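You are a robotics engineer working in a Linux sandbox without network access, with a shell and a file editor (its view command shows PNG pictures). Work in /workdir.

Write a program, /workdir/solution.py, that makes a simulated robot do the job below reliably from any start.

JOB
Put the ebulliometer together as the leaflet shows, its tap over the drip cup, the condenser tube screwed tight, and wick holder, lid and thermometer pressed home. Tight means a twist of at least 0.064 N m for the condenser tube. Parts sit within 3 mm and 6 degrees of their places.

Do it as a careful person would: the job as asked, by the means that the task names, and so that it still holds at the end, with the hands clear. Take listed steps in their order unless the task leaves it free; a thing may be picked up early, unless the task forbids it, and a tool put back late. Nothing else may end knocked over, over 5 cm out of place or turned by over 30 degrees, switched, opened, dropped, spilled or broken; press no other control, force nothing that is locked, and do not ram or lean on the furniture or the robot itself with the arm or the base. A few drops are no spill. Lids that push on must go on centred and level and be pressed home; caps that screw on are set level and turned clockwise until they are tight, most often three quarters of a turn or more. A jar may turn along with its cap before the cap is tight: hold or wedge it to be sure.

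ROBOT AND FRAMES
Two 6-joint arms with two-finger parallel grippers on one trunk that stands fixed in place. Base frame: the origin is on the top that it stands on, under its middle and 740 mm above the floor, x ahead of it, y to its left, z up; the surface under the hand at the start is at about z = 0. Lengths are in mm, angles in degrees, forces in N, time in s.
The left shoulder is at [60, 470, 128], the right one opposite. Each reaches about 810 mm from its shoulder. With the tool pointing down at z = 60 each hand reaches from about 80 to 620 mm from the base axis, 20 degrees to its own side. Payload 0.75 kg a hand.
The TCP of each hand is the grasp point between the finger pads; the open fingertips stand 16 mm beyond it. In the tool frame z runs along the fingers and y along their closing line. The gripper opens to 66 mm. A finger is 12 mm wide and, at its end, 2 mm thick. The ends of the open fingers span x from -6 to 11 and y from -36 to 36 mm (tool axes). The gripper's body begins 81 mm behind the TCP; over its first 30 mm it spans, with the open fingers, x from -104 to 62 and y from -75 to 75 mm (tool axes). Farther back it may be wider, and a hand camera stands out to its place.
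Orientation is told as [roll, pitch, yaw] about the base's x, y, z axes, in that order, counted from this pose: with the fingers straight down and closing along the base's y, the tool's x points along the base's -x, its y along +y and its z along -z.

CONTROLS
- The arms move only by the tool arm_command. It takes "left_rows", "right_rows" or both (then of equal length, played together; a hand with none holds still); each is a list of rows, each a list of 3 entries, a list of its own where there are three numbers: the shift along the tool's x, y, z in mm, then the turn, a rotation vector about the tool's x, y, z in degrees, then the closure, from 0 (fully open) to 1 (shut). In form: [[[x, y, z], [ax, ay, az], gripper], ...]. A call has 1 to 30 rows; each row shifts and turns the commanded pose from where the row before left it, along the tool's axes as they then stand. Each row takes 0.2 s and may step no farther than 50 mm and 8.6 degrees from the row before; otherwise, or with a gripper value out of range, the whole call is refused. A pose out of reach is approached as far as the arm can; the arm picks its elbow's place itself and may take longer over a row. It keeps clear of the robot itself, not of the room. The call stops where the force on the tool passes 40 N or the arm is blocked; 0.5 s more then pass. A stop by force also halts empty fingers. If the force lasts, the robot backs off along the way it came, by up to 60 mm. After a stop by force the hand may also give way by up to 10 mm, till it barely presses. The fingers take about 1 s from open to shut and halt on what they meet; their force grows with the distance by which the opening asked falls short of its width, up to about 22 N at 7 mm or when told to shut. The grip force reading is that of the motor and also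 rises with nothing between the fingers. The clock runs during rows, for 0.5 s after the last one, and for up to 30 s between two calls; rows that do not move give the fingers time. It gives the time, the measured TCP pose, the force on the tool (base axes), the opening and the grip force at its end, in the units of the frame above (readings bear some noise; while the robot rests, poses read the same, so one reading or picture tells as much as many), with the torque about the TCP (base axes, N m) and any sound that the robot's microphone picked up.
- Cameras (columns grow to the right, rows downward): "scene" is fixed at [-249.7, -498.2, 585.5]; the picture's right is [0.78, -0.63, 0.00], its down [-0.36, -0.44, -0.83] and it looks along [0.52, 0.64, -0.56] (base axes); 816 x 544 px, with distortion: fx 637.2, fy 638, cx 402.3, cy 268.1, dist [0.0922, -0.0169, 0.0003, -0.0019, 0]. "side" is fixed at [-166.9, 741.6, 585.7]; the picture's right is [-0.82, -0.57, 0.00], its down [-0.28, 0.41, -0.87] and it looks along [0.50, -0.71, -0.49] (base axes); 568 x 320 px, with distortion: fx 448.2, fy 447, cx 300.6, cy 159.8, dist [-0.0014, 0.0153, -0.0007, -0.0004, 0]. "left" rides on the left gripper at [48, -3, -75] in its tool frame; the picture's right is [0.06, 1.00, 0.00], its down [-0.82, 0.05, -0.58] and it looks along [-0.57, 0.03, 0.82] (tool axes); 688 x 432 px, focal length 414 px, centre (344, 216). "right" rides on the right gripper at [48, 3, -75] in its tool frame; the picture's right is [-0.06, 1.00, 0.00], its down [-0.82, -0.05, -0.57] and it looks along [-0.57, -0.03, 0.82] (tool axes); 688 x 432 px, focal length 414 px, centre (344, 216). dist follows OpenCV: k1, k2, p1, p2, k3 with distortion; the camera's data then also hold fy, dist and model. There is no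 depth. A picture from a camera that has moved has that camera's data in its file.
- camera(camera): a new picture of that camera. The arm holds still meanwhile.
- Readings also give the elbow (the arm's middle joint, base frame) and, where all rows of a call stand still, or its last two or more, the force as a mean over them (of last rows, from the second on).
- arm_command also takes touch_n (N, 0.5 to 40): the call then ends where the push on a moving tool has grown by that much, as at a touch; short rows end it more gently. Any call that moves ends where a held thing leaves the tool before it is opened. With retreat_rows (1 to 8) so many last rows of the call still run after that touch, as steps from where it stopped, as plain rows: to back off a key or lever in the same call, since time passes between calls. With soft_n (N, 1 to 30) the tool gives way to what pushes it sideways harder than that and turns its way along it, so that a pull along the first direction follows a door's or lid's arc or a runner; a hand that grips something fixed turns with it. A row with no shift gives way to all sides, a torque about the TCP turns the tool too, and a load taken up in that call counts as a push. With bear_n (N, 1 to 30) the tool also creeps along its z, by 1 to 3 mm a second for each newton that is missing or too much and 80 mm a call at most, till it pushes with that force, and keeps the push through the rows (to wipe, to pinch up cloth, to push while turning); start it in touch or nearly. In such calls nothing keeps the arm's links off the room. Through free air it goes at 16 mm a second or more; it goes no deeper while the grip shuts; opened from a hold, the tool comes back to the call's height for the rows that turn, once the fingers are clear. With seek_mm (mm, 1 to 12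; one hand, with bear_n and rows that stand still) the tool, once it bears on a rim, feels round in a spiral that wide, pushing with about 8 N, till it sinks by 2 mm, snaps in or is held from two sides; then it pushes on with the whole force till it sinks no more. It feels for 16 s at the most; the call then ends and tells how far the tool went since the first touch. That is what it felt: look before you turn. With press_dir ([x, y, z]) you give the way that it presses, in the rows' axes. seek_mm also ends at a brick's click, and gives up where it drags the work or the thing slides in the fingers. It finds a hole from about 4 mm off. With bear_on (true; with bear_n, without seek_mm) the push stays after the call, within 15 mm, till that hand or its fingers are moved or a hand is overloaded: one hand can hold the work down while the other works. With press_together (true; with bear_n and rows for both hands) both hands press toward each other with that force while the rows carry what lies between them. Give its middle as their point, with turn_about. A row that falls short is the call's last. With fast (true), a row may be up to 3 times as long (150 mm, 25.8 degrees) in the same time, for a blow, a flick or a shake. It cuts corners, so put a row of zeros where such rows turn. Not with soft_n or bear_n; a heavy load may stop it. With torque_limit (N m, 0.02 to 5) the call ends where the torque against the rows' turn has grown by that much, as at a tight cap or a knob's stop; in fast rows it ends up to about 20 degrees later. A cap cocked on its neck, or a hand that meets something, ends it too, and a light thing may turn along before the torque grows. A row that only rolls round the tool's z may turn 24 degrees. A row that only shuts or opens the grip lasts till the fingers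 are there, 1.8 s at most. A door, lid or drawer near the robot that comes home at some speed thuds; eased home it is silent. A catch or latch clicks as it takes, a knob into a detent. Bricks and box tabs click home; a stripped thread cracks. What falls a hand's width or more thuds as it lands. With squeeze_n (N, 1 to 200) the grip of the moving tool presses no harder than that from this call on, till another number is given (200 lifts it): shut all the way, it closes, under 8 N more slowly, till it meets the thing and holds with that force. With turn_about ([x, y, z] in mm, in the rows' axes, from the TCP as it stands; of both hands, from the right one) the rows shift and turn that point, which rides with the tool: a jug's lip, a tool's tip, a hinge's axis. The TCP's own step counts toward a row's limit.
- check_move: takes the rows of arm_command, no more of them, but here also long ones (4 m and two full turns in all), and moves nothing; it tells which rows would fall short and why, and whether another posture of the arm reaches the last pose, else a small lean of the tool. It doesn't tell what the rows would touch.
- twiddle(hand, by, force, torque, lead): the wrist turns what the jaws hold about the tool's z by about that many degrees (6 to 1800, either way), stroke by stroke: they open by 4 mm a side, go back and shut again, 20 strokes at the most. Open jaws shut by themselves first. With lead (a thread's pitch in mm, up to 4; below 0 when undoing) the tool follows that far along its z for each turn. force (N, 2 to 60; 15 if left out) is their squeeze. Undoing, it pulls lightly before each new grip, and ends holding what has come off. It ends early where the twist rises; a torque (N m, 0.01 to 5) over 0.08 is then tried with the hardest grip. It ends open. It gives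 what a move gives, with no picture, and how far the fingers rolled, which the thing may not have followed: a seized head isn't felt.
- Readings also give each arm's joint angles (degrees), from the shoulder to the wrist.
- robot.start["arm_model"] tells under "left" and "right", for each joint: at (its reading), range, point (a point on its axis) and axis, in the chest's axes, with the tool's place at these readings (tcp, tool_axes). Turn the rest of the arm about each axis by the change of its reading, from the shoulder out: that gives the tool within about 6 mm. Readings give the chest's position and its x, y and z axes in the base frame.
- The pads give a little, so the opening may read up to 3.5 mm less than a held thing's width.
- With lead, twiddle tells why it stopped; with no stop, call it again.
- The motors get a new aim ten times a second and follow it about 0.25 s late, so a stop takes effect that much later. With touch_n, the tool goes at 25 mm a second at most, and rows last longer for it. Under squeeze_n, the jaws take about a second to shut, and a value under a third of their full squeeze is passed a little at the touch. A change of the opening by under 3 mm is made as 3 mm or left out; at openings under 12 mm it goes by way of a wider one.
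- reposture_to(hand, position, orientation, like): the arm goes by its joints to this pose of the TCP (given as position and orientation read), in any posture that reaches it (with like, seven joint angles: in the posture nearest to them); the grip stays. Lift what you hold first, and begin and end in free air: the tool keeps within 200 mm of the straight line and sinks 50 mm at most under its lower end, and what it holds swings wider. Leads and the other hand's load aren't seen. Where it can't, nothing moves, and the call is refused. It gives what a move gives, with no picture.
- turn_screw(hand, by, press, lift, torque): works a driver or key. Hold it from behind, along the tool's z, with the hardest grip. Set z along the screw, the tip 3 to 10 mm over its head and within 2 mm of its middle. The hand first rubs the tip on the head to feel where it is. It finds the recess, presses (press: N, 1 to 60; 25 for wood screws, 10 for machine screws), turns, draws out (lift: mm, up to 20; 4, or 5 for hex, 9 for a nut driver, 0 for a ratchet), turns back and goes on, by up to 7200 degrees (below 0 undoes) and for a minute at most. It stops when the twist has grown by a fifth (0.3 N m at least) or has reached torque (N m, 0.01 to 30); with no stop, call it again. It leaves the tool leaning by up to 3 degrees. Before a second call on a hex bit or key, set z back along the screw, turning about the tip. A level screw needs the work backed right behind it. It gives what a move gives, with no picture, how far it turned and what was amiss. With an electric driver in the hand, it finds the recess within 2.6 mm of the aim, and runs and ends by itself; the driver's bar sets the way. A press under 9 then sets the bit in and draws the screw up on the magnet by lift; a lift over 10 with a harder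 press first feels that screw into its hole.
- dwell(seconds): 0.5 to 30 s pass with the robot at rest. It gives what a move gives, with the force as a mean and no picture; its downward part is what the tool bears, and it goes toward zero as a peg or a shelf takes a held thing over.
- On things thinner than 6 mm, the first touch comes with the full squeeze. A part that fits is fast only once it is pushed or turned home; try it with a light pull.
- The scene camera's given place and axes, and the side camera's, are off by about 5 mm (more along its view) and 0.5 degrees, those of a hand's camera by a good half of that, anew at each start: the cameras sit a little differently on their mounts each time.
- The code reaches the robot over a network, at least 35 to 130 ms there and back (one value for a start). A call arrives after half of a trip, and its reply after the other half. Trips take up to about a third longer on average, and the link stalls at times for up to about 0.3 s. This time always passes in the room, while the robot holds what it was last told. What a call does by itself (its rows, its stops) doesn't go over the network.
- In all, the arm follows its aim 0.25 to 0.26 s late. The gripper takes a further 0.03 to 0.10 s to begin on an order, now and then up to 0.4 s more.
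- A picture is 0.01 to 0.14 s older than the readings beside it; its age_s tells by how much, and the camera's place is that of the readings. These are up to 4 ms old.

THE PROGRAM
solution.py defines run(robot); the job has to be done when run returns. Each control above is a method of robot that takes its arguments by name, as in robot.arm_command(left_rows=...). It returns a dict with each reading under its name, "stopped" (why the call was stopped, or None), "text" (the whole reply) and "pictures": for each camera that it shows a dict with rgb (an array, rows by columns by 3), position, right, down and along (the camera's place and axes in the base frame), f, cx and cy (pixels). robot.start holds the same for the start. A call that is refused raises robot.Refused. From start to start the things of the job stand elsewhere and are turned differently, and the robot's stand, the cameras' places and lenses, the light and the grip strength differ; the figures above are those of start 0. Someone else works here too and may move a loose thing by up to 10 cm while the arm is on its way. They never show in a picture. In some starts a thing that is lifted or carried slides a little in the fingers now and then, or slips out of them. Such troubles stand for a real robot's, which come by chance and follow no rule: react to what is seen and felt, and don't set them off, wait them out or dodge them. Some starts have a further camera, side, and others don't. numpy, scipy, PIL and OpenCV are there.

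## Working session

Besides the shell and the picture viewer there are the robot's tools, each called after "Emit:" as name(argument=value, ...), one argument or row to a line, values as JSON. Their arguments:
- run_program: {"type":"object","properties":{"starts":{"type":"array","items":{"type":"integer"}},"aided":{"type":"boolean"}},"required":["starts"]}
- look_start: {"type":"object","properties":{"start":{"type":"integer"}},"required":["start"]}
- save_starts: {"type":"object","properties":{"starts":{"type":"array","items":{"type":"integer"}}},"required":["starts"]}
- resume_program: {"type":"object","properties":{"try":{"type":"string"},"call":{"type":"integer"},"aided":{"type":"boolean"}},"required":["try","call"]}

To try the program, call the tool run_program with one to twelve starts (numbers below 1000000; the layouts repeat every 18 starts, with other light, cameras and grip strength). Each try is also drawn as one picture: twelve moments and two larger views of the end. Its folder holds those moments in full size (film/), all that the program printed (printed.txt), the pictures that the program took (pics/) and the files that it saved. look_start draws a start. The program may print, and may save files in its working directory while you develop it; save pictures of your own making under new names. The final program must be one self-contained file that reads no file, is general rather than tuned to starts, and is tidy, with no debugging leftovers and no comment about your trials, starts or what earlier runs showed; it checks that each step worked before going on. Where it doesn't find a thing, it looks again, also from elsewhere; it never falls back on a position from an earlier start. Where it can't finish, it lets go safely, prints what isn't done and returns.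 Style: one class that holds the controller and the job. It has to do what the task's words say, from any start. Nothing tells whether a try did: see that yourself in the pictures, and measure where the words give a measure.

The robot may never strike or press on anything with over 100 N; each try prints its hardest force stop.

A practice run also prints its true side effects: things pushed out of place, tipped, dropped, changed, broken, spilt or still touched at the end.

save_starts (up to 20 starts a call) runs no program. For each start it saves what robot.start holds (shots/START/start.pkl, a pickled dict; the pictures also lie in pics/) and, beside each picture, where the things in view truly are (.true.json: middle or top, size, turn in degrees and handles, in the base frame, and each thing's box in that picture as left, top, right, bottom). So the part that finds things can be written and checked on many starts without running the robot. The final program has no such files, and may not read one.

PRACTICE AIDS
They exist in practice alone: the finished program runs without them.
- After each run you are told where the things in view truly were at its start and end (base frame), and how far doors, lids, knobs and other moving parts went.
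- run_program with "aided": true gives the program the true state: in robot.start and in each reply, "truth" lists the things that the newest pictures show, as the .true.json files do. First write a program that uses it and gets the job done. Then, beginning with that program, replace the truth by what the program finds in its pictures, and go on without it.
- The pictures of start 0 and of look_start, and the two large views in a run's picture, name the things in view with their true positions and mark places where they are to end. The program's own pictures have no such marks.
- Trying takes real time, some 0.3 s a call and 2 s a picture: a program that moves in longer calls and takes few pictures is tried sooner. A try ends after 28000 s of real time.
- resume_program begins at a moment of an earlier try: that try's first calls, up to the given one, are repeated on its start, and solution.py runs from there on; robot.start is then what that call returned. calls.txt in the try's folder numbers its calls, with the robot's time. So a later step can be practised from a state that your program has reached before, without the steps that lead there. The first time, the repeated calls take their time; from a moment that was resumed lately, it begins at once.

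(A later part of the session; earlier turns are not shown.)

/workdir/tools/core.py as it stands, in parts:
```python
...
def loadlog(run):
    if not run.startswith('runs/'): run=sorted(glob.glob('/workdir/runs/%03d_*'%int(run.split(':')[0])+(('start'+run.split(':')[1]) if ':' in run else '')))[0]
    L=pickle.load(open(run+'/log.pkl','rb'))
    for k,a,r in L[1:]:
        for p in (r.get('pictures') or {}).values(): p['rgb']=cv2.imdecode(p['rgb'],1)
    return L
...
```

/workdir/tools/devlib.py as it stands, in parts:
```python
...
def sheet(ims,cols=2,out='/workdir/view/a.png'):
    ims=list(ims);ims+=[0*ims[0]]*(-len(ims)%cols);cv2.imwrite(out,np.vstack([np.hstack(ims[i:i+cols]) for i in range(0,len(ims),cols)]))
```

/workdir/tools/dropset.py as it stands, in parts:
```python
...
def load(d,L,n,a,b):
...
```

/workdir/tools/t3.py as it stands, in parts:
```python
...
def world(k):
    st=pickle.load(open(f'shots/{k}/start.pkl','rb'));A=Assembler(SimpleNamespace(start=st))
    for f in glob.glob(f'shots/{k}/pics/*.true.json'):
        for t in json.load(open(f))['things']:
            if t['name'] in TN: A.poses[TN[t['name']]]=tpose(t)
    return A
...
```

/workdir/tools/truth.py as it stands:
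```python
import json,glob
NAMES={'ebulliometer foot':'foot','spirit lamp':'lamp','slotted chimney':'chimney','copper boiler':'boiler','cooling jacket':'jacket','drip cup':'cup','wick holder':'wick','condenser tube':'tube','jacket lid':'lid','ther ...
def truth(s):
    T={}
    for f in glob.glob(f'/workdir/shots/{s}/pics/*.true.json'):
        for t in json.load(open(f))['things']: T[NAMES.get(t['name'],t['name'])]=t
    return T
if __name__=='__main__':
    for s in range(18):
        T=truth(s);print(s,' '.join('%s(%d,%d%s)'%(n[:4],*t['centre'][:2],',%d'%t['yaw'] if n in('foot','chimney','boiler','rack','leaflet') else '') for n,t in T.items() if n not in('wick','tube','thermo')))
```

Emit:
run_program(
  starts=[33,35,39,40,42,43,44,46,47,49],
  aided=true,
)

```text
start 33: the program ran to its end; ended at 906 s after 471 calls; force stops 0; side effects: none; picture: runs/020_start33/film.png
truly, at the start (base frame, mm): ebulliometer foot middle [358.0, -147.0, 13.0], turned 0.0 degrees; spirit lamp middle [157.0, 59.0, 17.0], turned -128.0 degrees; slotted chimney middle [228.0, 247.0, 38.0], turned -159.0 degrees; copper boiler middle [436.0, 9.0, 47.0], turned -153.0 degrees; cooling jacket middle [233.0, -517.0, 31.0], turned 46.0 degrees; drip cup middle [375.0, 132.0, 19.0], turned 62.0 degrees; wick holder middle [451.0, -293.0, 38.0], turned -104.0 degrees; condenser tube middle [435.0, -356.0, 74.0], turned -104.0 degrees; jacket lid middle [166.0, -289.0, 7.0], turned 10.0 degrees; thermometer middle [419.0, -419.0, 105.0], turned -104.0 degrees; thermometer holder middle [435.0, -356.0, 17.0], turned -104.0 degrees
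truly, at the end (base frame, mm): ebulliometer foot middle [358.0, -147.0, 13.0], turned 0.0 degrees; spirit lamp middle [358.0, -129.0, 32.0], turned -111.0 degrees; slotted chimney middle [360.0, -126.0, 53.0], turned -1.0 degrees; copper boiler middle [360.0, -143.0, 119.0], turned -1.0 degrees; cooling jacket middle [233.0, -517.0, 31.0], turned 46.0 degrees; drip cup middle [359.0, -189.0, 34.0], turned 36.0 degrees; condenser tube middle [604.0, -209.0, 10.0], turned 69.0 degrees; jacket lid middle [166.0, -289.0, 7.0], turned 10.0 degrees; thermometer middle [417.0, -421.0, 105.0], turned -103.0 degrees; thermometer holder middle [432.0, -358.0, 17.0], turned -103.0 degrees
Trying again: the fingers do not hold the cup.
   cup truly at [366.0, 127.0, 19.0] tilt 0 found miss 7 tilt 0
Trying again: the fingers do not hold the chimney.
   chimney truly at [304.0, 245.0, 28.0] tilt 90 found miss 7 tilt 90
Trying again: the fingers do not hold the chimney.
   chimney truly at [150.0, 3.0, 28.0] tilt 90 found miss 7 tilt 90
Trying again: the fingers do not hold the tube.
   tube truly at [604.0, -209.0, 10.0] tilt 95 found miss 9 tilt 95
Trying again: no hand can take the tube to its seat.
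Trying again: no hand can take the tube to its seat.
Trying again: no hand can take the tube to its seat.
Trying again: no hand can take the tube to its seat.
Not done: fitting the tube, screwing the tube tight, fitting the jacket, fitting the lid, fitting the thermometer, setting the tap over the cup.

start 35: the program ran to its end; ended at 1120 s after 518 calls; force stops 0; side effects: none; picture: runs/020_start35/film.png
truly, at the start (base frame, mm): ebulliometer foot middle [345.0, 58.0, 13.0], turned -179.0 degrees; spirit lamp middle [516.0, 288.0, 17.0], turned 105.0 degrees; slotted chimney middle [20.0, 203.0, 38.0], turned 121.0 degrees; copper boiler middle [301.0, 392.0, 47.0], turned 104.0 degrees; cooling jacket middle [108.0, 155.0, 31.0], turned -140.0 degrees; drip cup middle [385.0, 210.0, 19.0], turned 15.0 degrees; wick holder middle [394.0, -73.0, 38.0], turned -101.0 degrees; condenser tube middle [382.0, -137.0, 74.0], turned -101.0 degrees; jacket lid middle [135.0, -144.0, 7.0], turned -117.0 degrees; thermometer middle [370.0, -201.0, 105.0], turned -101.0 degrees; thermometer holder middle [382.0, -137.0, 17.0], turned -101.0 degrees; ebulliometer leaflet middle [569.0, -10.0, 133.0], turned -95.0 degrees
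truly, at the end (base frame, mm): ebulliometer foot middle [345.0, 58.0, 13.0], turned -179.0 degrees; spirit lamp middle [346.0, 37.0, 32.0], turned 85.0 degrees; slotted chimney middle [20.0, 203.0, 38.0], turned 121.0 degrees; copper boiler middle [301.0, 392.0, 47.0], turned 104.0 degrees; cooling jacket middle [108.0, 155.0, 31.0], turned -140.0 degrees; drip cup middle [343.0, 99.0, 34.0], turned -110.0 degrees; wick holder middle [387.0, -78.0, 49.0], turned -118.0 degrees; condenser tube middle [382.0, -138.0, 74.0], turned -101.0 degrees; jacket lid middle [135.0, -144.0, 7.0], turned -117.0 degrees; thermometer middle [370.0, -201.0, 105.0], turned -101.0 degrees
Trying again: the fingers do not hold the wick.
   wick truly at [387.0, -78.0, 49.0] tilt 0 found miss 336 tilt 90
Trying again: the wick is nowhere to be seen.
   wick truly at [387.0, -78.0, 49.0] tilt 0 found miss 118 tilt 1
Trying again: the wick is not where it was.
   wick truly at [387.0, -78.0, 49.0] tilt 0 found miss 118 tilt 3
Trying again: the wick is not where it was.
   wick truly at [387.0, -78.0, 49.0] tilt 0 found miss 119 tilt 5
Trying again: the wick is not where it was.
Not done: fitting the wick, fitting the chimney, fitting the boiler, fitting the tube, screwing the tube tight, fitting the jacket, fitting the lid, fitting the thermometer, setting the tap over the cup.

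start 39: the program ran to its end; ended at 950 s after 598 calls; force stops 0; side effects: none; picture: runs/020_start39/film.png
truly, at the start (base frame, mm): ebulliometer foot middle [86.0, -221.0, 13.0], turned 31.0 degrees; spirit lamp middle [399.0, 134.0, 17.0], turned 35.0 degrees; slotted chimney middle [267.0, 260.0, 38.0], turned -65.0 degrees; copper boiler middle [284.0, 170.0, 47.0], turned 87.0 degrees; cooling jacket middle [398.0, -199.0, 31.0], turned 82.0 degrees; drip cup middle [39.0, 80.0, 19.0], turned 114.0 degrees; wick holder middle [289.0, -172.0, 38.0], turned -94.0 degrees; condenser tube middle [285.0, -237.0, 74.0], turned -94.0 degrees; jacket lid middle [199.0, -60.0, 7.0], turned 53.0 degrees; thermometer middle [281.0, -302.0, 105.0], turned -94.0 degrees; ebulliometer leaflet middle [551.0, 31.0, 133.0], turned -92.0 degrees; thermometer holder middle [285.0, -237.0, 17.0], turned -94.0 degrees
truly, at the end (base frame, mm): ebulliometer foot middle [86.0, -221.0, 13.0], turned 31.0 degrees; spirit lamp middle [77.0, -204.0, 32.0], turned 14.0 degrees; slotted chimney middle [76.0, -204.0, 53.0], turned 30.0 degrees; copper boiler middle [85.0, -220.0, 119.0], turned 31.0 degrees; cooling jacket middle [65.0, -212.0, 204.0], turned -133.0 degrees; drip cup middle [107.0, -258.0, 34.0], turned 37.0 degrees; wick holder middle [77.0, -204.0, 53.0], turned 121.0 degrees; condenser tube middle [65.0, -212.0, 199.0], turned 62.0 degrees; jacket lid middle [197.0, -117.0, 7.0], turned 35.0 degrees; thermometer middle [281.0, -304.0, 105.0], turned -93.0 degrees; thermometer holder middle [285.0, -239.0, 17.0], turned -93.0 degrees
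Trying again: the lamp is not where it was.
   lamp truly at [399.0, 134.0, 17.0] tilt 0 found miss 8 tilt 0
Trying again: the fingers do not hold the cup.
   cup truly at [115.0, 73.0, 16.0] tilt 88 found miss 5 tilt 88
Trying again: the fingers do not hold the lid.
   lid truly at [197.0, -117.0, 7.0] tilt 180 found miss 5 tilt 179
Trying again: no hand can take the lid to its seat.
Trying again: no hand can take the lid to its seat.
Trying again: no hand can take the lid to its seat.
Trying again: no hand can take the lid to its seat.
Not done: fitting the lid, fitting the thermometer, setting the tap over the cup.

start 40: the program ran to its end; ended at 462 s after 246 calls; force stops 0; side effects: none; picture: runs/020_start40/film.png
truly, at the start (base frame, mm): ebulliometer foot middle [298.0, 221.0, 13.0], turned -21.0 degrees; spirit lamp middle [286.0, 70.0, 17.0], turned -8.0 degrees; slotted chimney middle [107.0, 147.0, 38.0], turned 40.0 degrees; copper boiler middle [305.0, 504.0, 47.0], turned 62.0 degrees; cooling jacket middle [48.0, 229.0, 31.0], turned -158.0 degrees; drip cup middle [323.0, 589.0, 19.0], turned -8.0 degrees; wick holder middle [305.0, -87.0, 38.0], turned -80.0 degrees; condenser tube middle [317.0, -151.0, 74.0], turned -80.0 degrees; jacket lid middle [494.0, -184.0, 7.0], turned -27.0 degrees; thermometer middle [328.0, -215.0, 105.0], turned -80.0 degrees; thermometer holder middle [317.0, -151.0, 17.0], turned -80.0 degrees; ebulliometer leaflet middle [532.0, 300.0, 133.0], turned -88.0 degrees
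truly, at the end (base frame, mm): ebulliometer foot middle [298.0, 221.0, 13.0], turned -21.0 degrees; spirit lamp middle [232.0, 89.0, 19.0], turned -83.0 degrees; slotted chimney middle [107.0, 147.0, 38.0], turned 40.0 degrees; copper boiler middle [305.0, 504.0, 47.0], turned 62.0 degrees; cooling jacket middle [48.0, 229.0, 31.0], turned -158.0 degrees; drip cup middle [323.0, 589.0, 19.0], turned -8.0 degrees; wick holder middle [305.0, -87.0, 38.0], turned -80.0 degrees; condenser tube middle [317.0, -151.0, 74.0], turned -80.0 degrees; jacket lid middle [494.0, -184.0, 7.0], turned -27.0 degrees; thermometer middle [328.0, -215.0, 105.0], turned -80.0 degrees; ebulliometer leaflet middle [532.0, 300.0, 133.0], turned -88.0 degrees
Trying again: the fingers do not hold the lamp.
   lamp truly at [232.0, 89.0, 19.0] tilt 90 found miss 467 tilt 88
Trying again: the right arm was stopped: stopped in row 22 (right hand): the arm was blocked (upper arm on something outside); the commanded pose is now the measured one.
   lamp truly at [232.0, 89.0, 19.0] tilt 90 found miss 467 tilt 88
Trying again: the right arm was stopped: stopped in row 9 (right hand): the arm was blocked (upper arm on something outside); the commanded pose is now the measured one.
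   lamp truly at [232.0, 89.0, 19.0] tilt 90 found miss 467 tilt 88
Trying again: the right arm was stopped: stopped in row 3 (right hand): the arm was blocked (upper arm on something outside); the commanded pose is now the measured one.
   lamp truly at [232.0, 89.0, 19.0] tilt 90 found miss 467 tilt 88
Trying again: the right arm was stopped: stopped in row 10 (right hand): the arm was blocked (upper arm on something outside); the commanded pose is now the measured one.
Not done: fitting the lamp, fitting the cup, fitting the wick, fitting the chimney, fitting the boiler, fitting the tube, screwing the tube tight, fitting the jacket, fitting the lid, fitting the thermometer, setting the tap over the cup.

start 42: the program ran to its end; ended at 1353 s after 586 calls; force stops 0; side effects: none; picture: runs/020_start42/film.png
truly, at the start (base frame, mm): ebulliometer foot middle [295.0, 37.0, 13.0], turned -137.0 degrees; spirit lamp middle [423.0, 199.0, 17.0], turned 101.0 degrees; slotted chimney middle [246.0, 241.0, 38.0], turned -15.0 degrees; copper boiler middle [255.0, 372.0, 47.0], turned 102.0 degrees; cooling jacket middle [81.0, -23.0, 31.0], turned -88.0 degrees; drip cup middle [136.0, 275.0, 19.0], turned -112.0 degrees; wick holder middle [280.0, -117.0, 38.0], turned -104.0 degrees; condenser tube middle [264.0, -180.0, 74.0], turned -104.0 degrees; jacket lid middle [461.0, -220.0, 7.0], turned 84.0 degrees; thermometer middle [248.0, -243.0, 105.0], turned -104.0 degrees; thermometer holder middle [264.0, -180.0, 17.0], turned -104.0 degrees; ebulliometer leaflet middle [619.0, 125.0, 133.0], turned -82.0 degrees
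truly, at the end (base frame, mm): ebulliometer foot middle [295.0, 37.0, 13.0], turned -137.0 degrees; spirit lamp middle [308.0, 21.0, 32.0], turned 21.0 degrees; slotted chimney middle [310.0, 21.0, 53.0], turned -137.0 degrees; copper boiler middle [98.0, 257.0, 25.0], turned 126.0 degrees; cooling jacket middle [81.0, -23.0, 31.0], turned -88.0 degrees; drip cup middle [267.0, 68.0, 34.0], turned -162.0 degrees; wick holder middle [308.0, 21.0, 53.0], turned 45.0 degrees; condenser tube middle [264.0, -181.0, 74.0], turned -104.0 degrees; jacket lid middle [461.0, -220.0, 7.0], turned 84.0 degrees; thermometer middle [248.0, -244.0, 105.0], turned -104.0 degrees; thermometer holder middle [264.0, -181.0, 17.0], turned -104.0 degrees
Trying again: the fingers do not hold the chimney.
   chimney truly at [239.0, 275.0, 28.0] tilt 90 found miss 1 tilt 90
Trying again: the fingers do not hold the boiler.
   boiler truly at [98.0, 257.0, 25.0] tilt 129 found miss 567 tilt 88
Trying again: the boiler is nowhere to be seen.
   boiler truly at [98.0, 257.0, 25.0] tilt 129 found miss 567 tilt 88
Trying again: the boiler is nowhere to be seen.
   boiler truly at [98.0, 257.0, 25.0] tilt 129 found miss 566 tilt 88
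Trying again: the boiler is nowhere to be seen.
   boiler truly at [98.0, 257.0, 25.0] tilt 129 found miss 1122 tilt 87
Trying again: the boiler is nowhere to be seen.
Not done: fitting the boiler, fitting the tube, screwing the tube tight, fitting the jacket, fitting the lid, fitting the thermometer, setting the tap over the cup.

start 43: the program ran to its end; ended at 1278 s after 753 calls; force stops 0; side effects: none; picture: runs/020_start43/film.png
truly, at the start (base frame, mm): ebulliometer foot middle [291.0, -119.0, 13.0], turned 55.0 degrees; spirit lamp middle [258.0, 271.0, 17.0], turned 46.0 degrees; slotted chimney middle [111.0, 23.0, 38.0], turned 50.0 degrees; copper boiler middle [274.0, 51.0, 47.0], turned 5.0 degrees; cooling jacket middle [97.0, -179.0, 31.0], turned 28.0 degrees; drip cup middle [354.0, 120.0, 19.0], turned -27.0 degrees; wick holder middle [390.0, -298.0, 38.0], turned -86.0 degrees; condenser tube middle [394.0, -363.0, 74.0], turned -86.0 degrees; jacket lid middle [73.0, -106.0, 7.0], turned 126.0 degrees; thermometer middle [399.0, -428.0, 105.0], turned -86.0 degrees; thermometer holder middle [394.0, -363.0, 17.0], turned -86.0 degrees; ebulliometer leaflet middle [583.0, -83.0, 133.0], turned -80.0 degrees
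truly, at the end (base frame, mm): ebulliometer foot middle [291.0, -119.0, 13.0], turned 55.0 degrees; spirit lamp middle [274.0, -107.0, 32.0], turned -87.0 degrees; slotted chimney middle [275.0, -106.0, 53.0], turned 56.0 degrees; copper boiler middle [289.0, -116.0, 119.0], turned 56.0 degrees; cooling jacket middle [267.0, -118.0, 204.0], turned -79.0 degrees; drip cup middle [326.0, -144.0, 34.0], turned 24.0 degrees; wick holder middle [274.0, -107.0, 53.0], turned 98.0 degrees; condenser tube middle [267.0, -118.0, 199.0], turned -139.0 degrees; jacket lid middle [267.0, -118.0, 234.0], turned 4.0 degrees; thermometer middle [285.0, -92.0, 236.0], turned -65.0 degrees; thermometer holder middle [394.0, -363.0, 17.0], turned -86.0 degrees
Trying again: the fingers do not hold the lamp.
   lamp truly at [252.0, 260.0, 17.0] tilt 0 found miss 3 tilt 0
Trying again: the fingers do not hold the boiler.
   boiler truly at [148.0, 48.0, 32.0] tilt 90 found miss 4 tilt 90
Trying again: the fingers do not hold the tube.
   tube truly at [203.0, -175.0, 10.0] tilt 95 found miss 2 tilt 95
Trying again: the jacket is not where it was.
   jacket truly at [20.0, -192.0, 31.0] tilt 0 found miss 3 tilt 0
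The ebulliometer is assembled.

start 44: the program ran to its end; ended at 1260 s after 760 calls; force stops 0; side effects: none; picture: runs/020_start44/film.png
truly, at the start (base frame, mm): ebulliometer foot middle [208.0, -5.0, 13.0], turned -133.0 degrees; spirit lamp middle [394.0, 98.0, 17.0], turned 54.0 degrees; slotted chimney middle [83.0, 255.0, 38.0], turned -33.0 degrees; copper boiler middle [372.0, 250.0, 47.0], turned -84.0 degrees; cooling jacket middle [38.0, -261.0, 31.0], turned 50.0 degrees; drip cup middle [230.0, 344.0, 19.0], turned -46.0 degrees; wick holder middle [357.0, -116.0, 38.0], turned -71.0 degrees; condenser tube middle [379.0, -177.0, 74.0], turned -71.0 degrees; jacket lid middle [261.0, -240.0, 7.0], turned 69.0 degrees; thermometer middle [400.0, -239.0, 105.0], turned -71.0 degrees; thermometer holder middle [379.0, -177.0, 17.0], turned -71.0 degrees; ebulliometer leaflet middle [572.0, 0.0, 133.0], turned -83.0 degrees
truly, at the end (base frame, mm): ebulliometer foot middle [208.0, -5.0, 13.0], turned -133.0 degrees; slotted chimney middle [222.0, -20.0, 53.0], turned -132.0 degrees; copper boiler middle [209.0, -7.0, 119.0], turned -134.0 degrees; cooling jacket middle [230.0, -9.0, 204.0], turned -73.0 degrees; drip cup middle [178.0, 23.0, 34.0], turned -13.0 degrees; condenser tube middle [230.0, -9.0, 199.0], turned 110.0 degrees; jacket lid middle [230.0, -8.0, 234.0], turned -156.0 degrees; thermometer middle [208.0, -31.0, 236.0], turned -60.0 degrees
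Trying again: the fingers do not hold the lamp.
   lamp truly at [396.0, 68.0, 17.0] tilt 120 found miss 6 tilt 120
Trying again: the fingers do not hold the cup.
   cup truly at [186.0, 292.0, 16.0] tilt 88 found miss 7 tilt 89
Trying again: the fingers do not hold the tube.
   tube truly at [326.0, -318.0, 10.0] tilt 95 found miss 3 tilt 95
Trying again: the lid is not where it was.
   lid truly at [206.0, -314.0, 7.0] tilt 0 found miss 4 tilt 0
The ebulliometer is assembled.

start 46: the program ran to its end; ended at 1291 s after 625 calls; force stops 0; side effects: none; picture: runs/020_start46/film.png
truly, at the start (base frame, mm): ebulliometer foot middle [209.0, -12.0, 13.0], turned -78.0 degrees; spirit lamp middle [139.0, -154.0, 17.0], turned -45.0 degrees; slotted chimney middle [206.0, 252.0, 38.0], turned -92.0 degrees; copper boiler middle [361.0, 270.0, 47.0], turned 107.0 degrees; cooling jacket middle [296.0, -211.0, 31.0], turned -161.0 degrees; drip cup middle [397.0, 169.0, 19.0], turned -96.0 degrees; wick holder middle [405.0, -125.0, 38.0], turned -101.0 degrees; condenser tube middle [393.0, -189.0, 74.0], turned -101.0 degrees; jacket lid middle [346.0, -35.0, 7.0], turned -87.0 degrees; thermometer middle [381.0, -252.0, 105.0], turned -101.0 degrees; thermometer holder middle [393.0, -189.0, 17.0], turned -101.0 degrees; ebulliometer leaflet middle [565.0, 62.0, 133.0], turned -94.0 degrees
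truly, at the end (base frame, mm): ebulliometer foot middle [209.0, -12.0, 13.0], turned -78.0 degrees; spirit lamp middle [228.0, -9.0, 32.0], turned -101.0 degrees; slotted chimney middle [206.0, 252.0, 38.0], turned -92.0 degrees; copper boiler middle [361.0, 270.0, 47.0], turned 107.0 degrees; cooling jacket middle [296.0, -211.0, 31.0], turned -161.0 degrees; drip cup middle [168.0, -20.0, 34.0], turned -56.0 degrees; wick holder middle [403.0, -136.0, 44.0], turned -100.0 degrees; condenser tube middle [393.0, -190.0, 74.0], turned -101.0 degrees; jacket lid middle [346.0, -35.0, 7.0], turned -87.0 degrees; thermometer middle [381.0, -254.0, 105.0], turned -101.0 degrees
Trying again: the right arm was stopped: stopped in row 1 (right hand): the held thing left the tool; the commanded pose is now the measured one.
   lamp truly at [134.0, -160.0, 17.0] tilt 0 found miss 7 tilt 0
Trying again: the lamp is not where it was.
   lamp truly at [76.0, -238.0, 17.0] tilt 0 found miss 6 tilt 0
Trying again: the fingers do not hold the cup.
   cup truly at [445.0, 195.0, 16.0] tilt 88 found miss 7 tilt 87
Trying again: the fingers do not hold the wick.
   wick truly at [403.0, -136.0, 44.0] tilt 60 found miss 303 tilt 90
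Trying again: the wick is nowhere to be seen.
   wick truly at [403.0, -136.0, 44.0] tilt 60 found miss 220 tilt 9
Trying again: the wick is nowhere to be seen.
   wick truly at [403.0, -136.0, 44.0] tilt 60 found miss 221 tilt 7
Trying again: the wick is nowhere to be seen.
   wick truly at [403.0, -136.0, 44.0] tilt 60 found miss 222 tilt 4
Trying again: the wick is not where it was.
Not done: fitting the wick, fitting the chimney, fitting the boiler, fitting the tube, screwing the tube tight, fitting the jacket, fitting the lid, fitting the thermometer, setting the tap over the cup.

start 47: the program ran to its end; ended at 1214 s after 698 calls; force stops 0; side effects: none; picture: runs/020_start47/film.png
truly, at the start (base frame, mm): ebulliometer foot middle [345.0, 61.0, 13.0], turned -177.0 degrees; spirit lamp middle [426.0, 327.0, 17.0], turned 154.0 degrees; slotted chimney middle [187.0, 166.0, 38.0], turned -133.0 degrees; copper boiler middle [349.0, 279.0, 47.0], turned -172.0 degrees; cooling jacket middle [199.0, -37.0, 31.0], turned 147.0 degrees; drip cup middle [257.0, 287.0, 19.0], turned -86.0 degrees; wick holder middle [447.0, -102.0, 38.0], turned -108.0 degrees; condenser tube middle [427.0, -164.0, 74.0], turned -108.0 degrees; jacket lid middle [128.0, -145.0, 7.0], turned -25.0 degrees; thermometer middle [407.0, -226.0, 105.0], turned -108.0 degrees; thermometer holder middle [427.0, -164.0, 17.0], turned -108.0 degrees; ebulliometer leaflet middle [626.0, 197.0, 133.0], turned -82.0 degrees
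truly, at the end (base frame, mm): ebulliometer foot middle [345.0, 61.0, 13.0], turned -177.0 degrees; spirit lamp middle [346.0, 42.0, 32.0], turned -153.0 degrees; slotted chimney middle [346.0, 40.0, 53.0], turned -178.0 degrees; copper boiler middle [345.0, 59.0, 119.0], turned -177.0 degrees; cooling jacket middle [359.0, 43.0, 204.0], turned 149.0 degrees; drip cup middle [344.0, 102.0, 34.0], turned 137.0 degrees; condenser tube middle [359.0, 43.0, 199.0], turned 32.0 degrees; jacket lid middle [359.0, 43.0, 234.0], turned -111.0 degrees; thermometer middle [326.0, 41.0, 236.0], turned -74.0 degrees
Trying again: the chimney is not where it was.
   chimney truly at [252.0, 238.0, 38.0] tilt 0 found miss 2 tilt 0
Trying again: the fingers do not hold the chimney.
   chimney truly at [237.0, 151.0, 28.0] tilt 90 found miss 3 tilt 90
Trying again: the fingers do not hold the tube.
   tube truly at [567.0, -120.0, 10.0] tilt 95 found miss 4 tilt 96
Trying again: the fingers do not hold the jacket.
   jacket truly at [93.0, -57.0, 18.0] tilt 90 found miss 3 tilt 90
The ebulliometer is assembled.

start 49: the program ran to its end; ended at 1819 s after 1003 calls; force stops 0; side effects: none; picture: runs/020_start49/film.png
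truly, at the start (base frame, mm): ebulliometer foot middle [181.0, -122.0, 13.0], turned 73.0 degrees; spirit lamp middle [163.0, 40.0, 17.0], turned -149.0 degrees; slotted chimney middle [214.0, 261.0, 38.0], turned 157.0 degrees; copper boiler middle [374.0, 17.0, 47.0], turned -165.0 degrees; cooling jacket middle [227.0, -448.0, 31.0], turned 134.0 degrees; drip cup middle [458.0, 177.0, 19.0], turned 153.0 degrees; wick holder middle [384.0, -194.0, 38.0], turned -106.0 degrees; condenser tube middle [366.0, -257.0, 74.0], turned -106.0 degrees; jacket lid middle [288.0, 6.0, 7.0], turned -109.0 degrees; thermometer middle [348.0, -319.0, 105.0], turned -106.0 degrees; thermometer holder middle [366.0, -257.0, 17.0], turned -106.0 degrees; ebulliometer leaflet middle [632.0, -149.0, 133.0], turned -100.0 degrees
truly, at the end (base frame, mm): ebulliometer foot middle [182.0, -122.0, 13.0], turned 73.0 degrees; spirit lamp middle [161.0, -117.0, 32.0], turned -62.0 degrees; slotted chimney middle [163.0, -115.0, 53.0], turned 72.0 degrees; copper boiler middle [179.0, -120.0, 119.0], turned 74.0 degrees; cooling jacket middle [159.0, -127.0, 204.0], turned 117.0 degrees; drip cup middle [222.0, -134.0, 34.0], turned -171.0 degrees; wick holder middle [161.0, -117.0, 53.0], turned 180.0 degrees; condenser tube middle [159.0, -128.0, 199.0], turned 87.0 degrees; jacket lid middle [159.0, -127.0, 234.0], turned -158.0 degrees; thermometer middle [169.0, -98.0, 236.0], turned -74.0 degrees; thermometer holder middle [365.0, -258.0, 17.0], turned -106.0 degrees
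Trying again: the fingers do not hold the wick.
   wick truly at [401.0, -91.0, 10.0] tilt 90 found miss 244 tilt 6
Trying again: the wick is not where it was.
   wick truly at [401.0, -91.0, 10.0] tilt 90 found miss 247 tilt 9
Trying again: the wick is not where it was.
   wick truly at [401.0, -91.0, 10.0] tilt 90 found miss 4 tilt 91
Trying again: the fingers do not hold the chimney.
   chimney truly at [125.0, 190.0, 28.0] tilt 90 found miss 4 tilt 90
Trying again: the fingers do not hold the tube.
   tube truly at [459.0, -268.0, 10.0] tilt 95 found miss 5 tilt 95
The ebulliometer is assembled.
```

```bash
cd /workdir && export OMP_NUM_THREADS=1 && grep -h "refind\|TROUBLE\|STOP" runs/020_start40/notes.txt | cut -c1-150; for k in 35 46 49 42; do echo $k; grep -h "refind" runs/020_start$k/notes.txt | awk '{print $1,$4,$NF}' | tr '\n' ';'; echo; done; cat > /tmp/a.py <<'E'
exec(open('tools/core.py').read())
L=pickle.load(open('runs/020_start40/log.pkl','rb'))
for i,(k,a,r) in enumerate(L):
    if r.get('stopped'): print(i,r['right_position'],r['right_joint angles'],r['right_elbow'],r['right_contact_force'])
E
python3 /tmp/a.py
```

```text
#70 STOP None HEARD thud
#72 260s TROUBLE  the fingers do not hold the lamp
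#87 280s refind lamp w[ 388.7 -140.1    4.3] a[55.1 15.6  0. ] sd 6.15 T[ -73.2 -150.7  -18.7] tilt 90 yaw -62 0.31
#87 283s refind lamp w[ 396.8 -141.     4. ] a[55.1 15.5  0. ] sd 6.18 T[ -73.2 -150.7  -18.7] tilt 90 yaw -62 0.3
#137 STOP stopped in row 22 (right hand): the arm was blocked (upper arm on something outside); the commanded pose is now the measured one HEARD None
#137 344s TROUBLE  the right arm was stopped: stopped in row 22 (right hand): the arm was blocked (upper arm on something outside); the commanded pose
#144 355s refind lamp w[ 396.7 -140.9    4. ] a[55.1 15.5  0. ] sd 6.17 T[ -73.2 -150.7  -18.7] tilt 90 yaw -62 0
#144 356s refind lamp w[ 396.7 -140.9    4. ] a[55.1 15.5  0. ] sd 6.17 T[ -73.2 -150.7  -18.7] tilt 90 yaw -62 0
#191 STOP stopped in row 9 (right hand): the arm was blocked (upper arm on something outside); the commanded pose is now the measured one HEARD None
#191 412s TROUBLE  the right arm was stopped: stopped in row 9 (right hand): the arm was blocked (upper arm on something outside); the commanded pose 
#192 STOP stopped in row 3 (right hand): the arm was blocked (upper arm on something outside); the commanded pose is now the measured one HEARD None
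#192 412s TROUBLE  the right arm was stopped: stopped in row 3 (right hand): the arm was blocked (upper arm on something outside); the commanded pose 
#199 424s refind lamp w[ 396.7 -140.8    4. ] a[55.1 15.5  0. ] sd 6.17 T[ -73.2 -150.7  -18.7] tilt 90 yaw -62 0
#199 426s refind lamp w[ 396.7 -140.8    4. ] a[55.1 15.5  0. ] sd 6.17 T[ -73.2 -150.7  -18.7] tilt 90 yaw -62 0
#245 STOP stopped in row 10 (right hand): the arm was blocked (upper arm on something outside); the commanded pose is now the measured one HEARD None
#245 481s TROUBLE  the right arm was stopped: stopped in row 10 (right hand): the arm was blocked (upper arm on something outside); the commanded pose
35
#187 wick 0.21;#201 wick 0.18;#247 wick 0;#256 wick 0;#270 wick 0.21;#280 wick 0;#327 wick 0.24;#341 wick 0.15;#357 wick 0.22;#365 wick 0.22;#414 wick 0.23;#431 wick 0.2;#447 wick 0;#462 wick 0.28;#508 wick 0.22;#513 wick 0.19;
46
#80 lamp 0.68;#93 lamp 1.95;#118 lamp 0.73;#128 lamp 1.51;#205 cup 1.08;#324 wick 0;#337 wick 0.17;#383 wick 0;#383 wick 0;#389 wick 0.19;#396 wick 0;#443 wick 0.29;#456 wick 0;#469 wick 0.22;#477 wick 0.2;#527 wick 0.25;#541 wick 0;#554 wick 0.29;#562 wick 0.22;#615 wick 0;#621 wick 0.23;
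49
#182 wick 0.61;#189 wick 0;#239 wick 0.45;#252 wick 0.26;#268 wick 0.21;#278 wick 0.36;#329 wick 0.54;#342 wick 0.25;#357 wick 0.17;#371 wick 0.69;#422 wick 1.02;#547 chimney 1.46;#703 tube 0.9;
42
#230 chimney 1.28;#300 boiler 0.15;#311 boiler 0;#359 boiler 0;#370 boiler 0;#376 boiler 0;#387 boiler 0;#435 boiler 0;#446 boiler 0;#453 boiler 0;#463 boiler 0;#511 boiler 0;#521 boiler 0;#527 boiler 0;#537 boiler 0;#582 boiler 0.19;#585 boiler 0;
137 [137.8, -291.2, 313.4] [79.3, -40.7, 0.0, 110.3, -12.5, 92.6, 5.5] [32.1, -618.0, 394.0] [-1.0, -0.3, -3.6]
191 [134.8, -304.1, 306.5] [91.6, -41.7, 0.0, 113.3, -23.7, 97.0, 55.5] [64.1, -625.0, 392.0] [-1.0, -0.6, -3.1]
192 [144.8, -310.1, 309.9] [85.8, -41.1, 0.0, 111.7, -21.6, 98.0, 50.4] [49.0, -621.9, 393.1] [0.1, 0.1, 1.2]
245 [142.9, -294.6, 311.6] [64.7, -41.8, 0.0, 110.8, 0.0, 90.6, 14.0] [-6.9, -611.0, 391.2] [-0.7, 0.1, -4.2]
```

View /workdir/runs/020_start40/film.png

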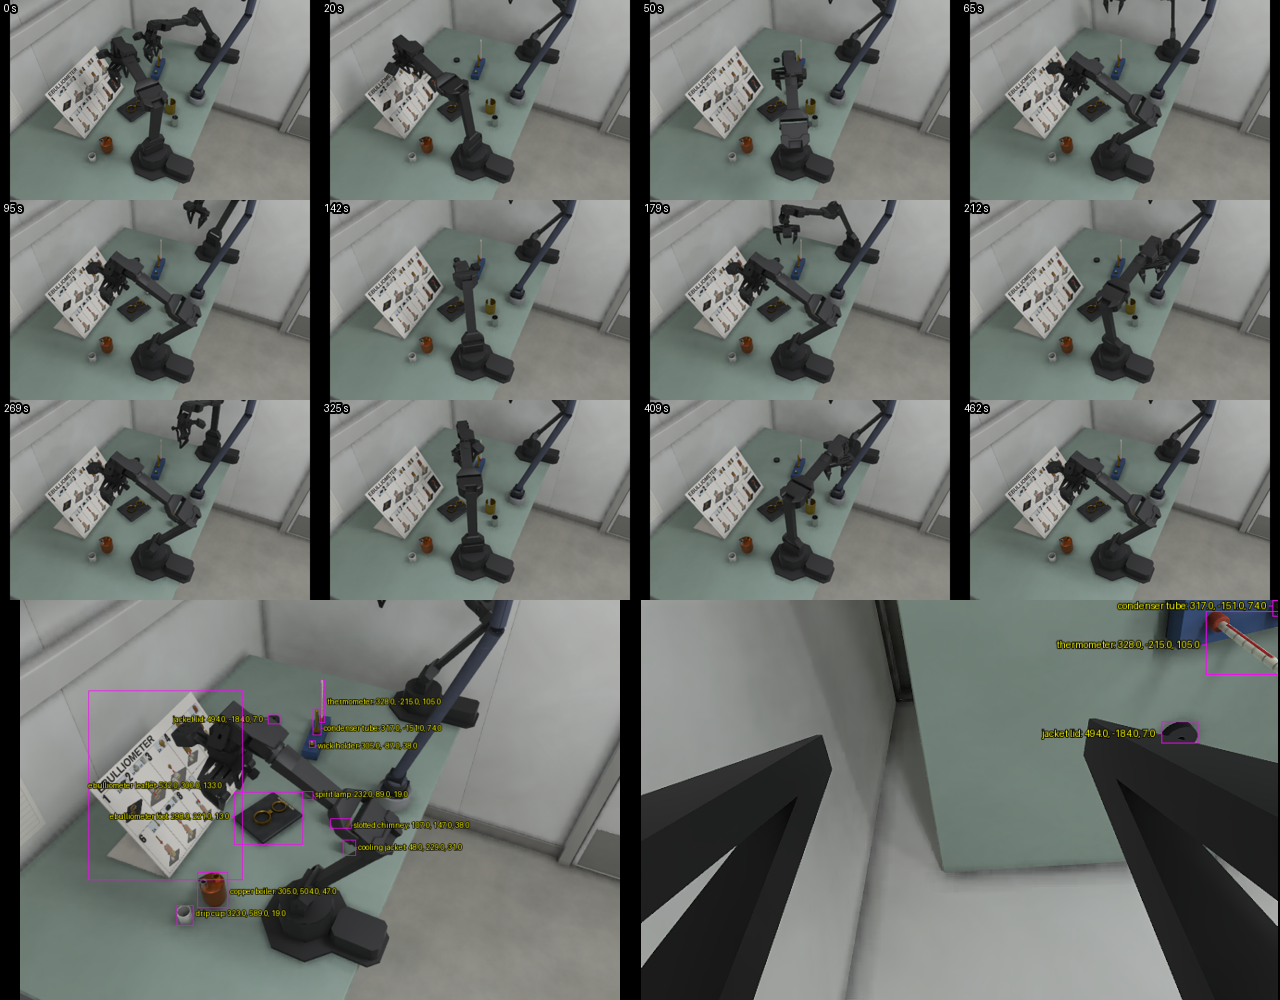

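```bash
cd /workdir && export OMP_NUM_THREADS=1 && cat > /tmp/a.py <<'E'
exec(open('tools/core.py').read())
ims=[]
for k in range(18):
    st=pickle.load(open(f'shots/{k}/start.pkl','rb'));p=st['pictures']['scene'];im=np.ascontiguousarray(p['rgb'][...,::-1]);R=np.array([p['right'],p['down'],p['along']])
    K=np.array([[p['f'],0,p['cx']],[0,p.get('fy',p['f']),p['cy']],[0,0,1]])
    for P,c in [([(x,y,0) for x in range(-100,801,15)],c) for y,c in ((680,(0,0,255)),(-680,(255,0,0)))]+[([(700,y,0) for y in range(-800,801,15)],(0,255,0))]:
        Q=(np.array(P,float)-p['position'])@R.T;Q=Q[(Q[:,2]>100)&(abs(Q[:,0])<Q[:,2])&(abs(Q[:,1])<Q[:,2])]
        if len(Q):
            for u in cv2.projectPoints(Q,np.zeros(3),np.zeros(3),K,np.array(p.get('dist',[0]*5),float))[0][:,0]: cv2.circle(im,tuple(u.astype(int)),2,c,-1)
    im=cv2.resize(im,(426,284),interpolation=cv2.INTER_AREA);cv2.putText(im,str(k),(3,20),0,.7,(0,255,255),2);ims.append(im)
sheet(ims,4)
E
python3 /tmp/a.py
```

```text
(no output)
```

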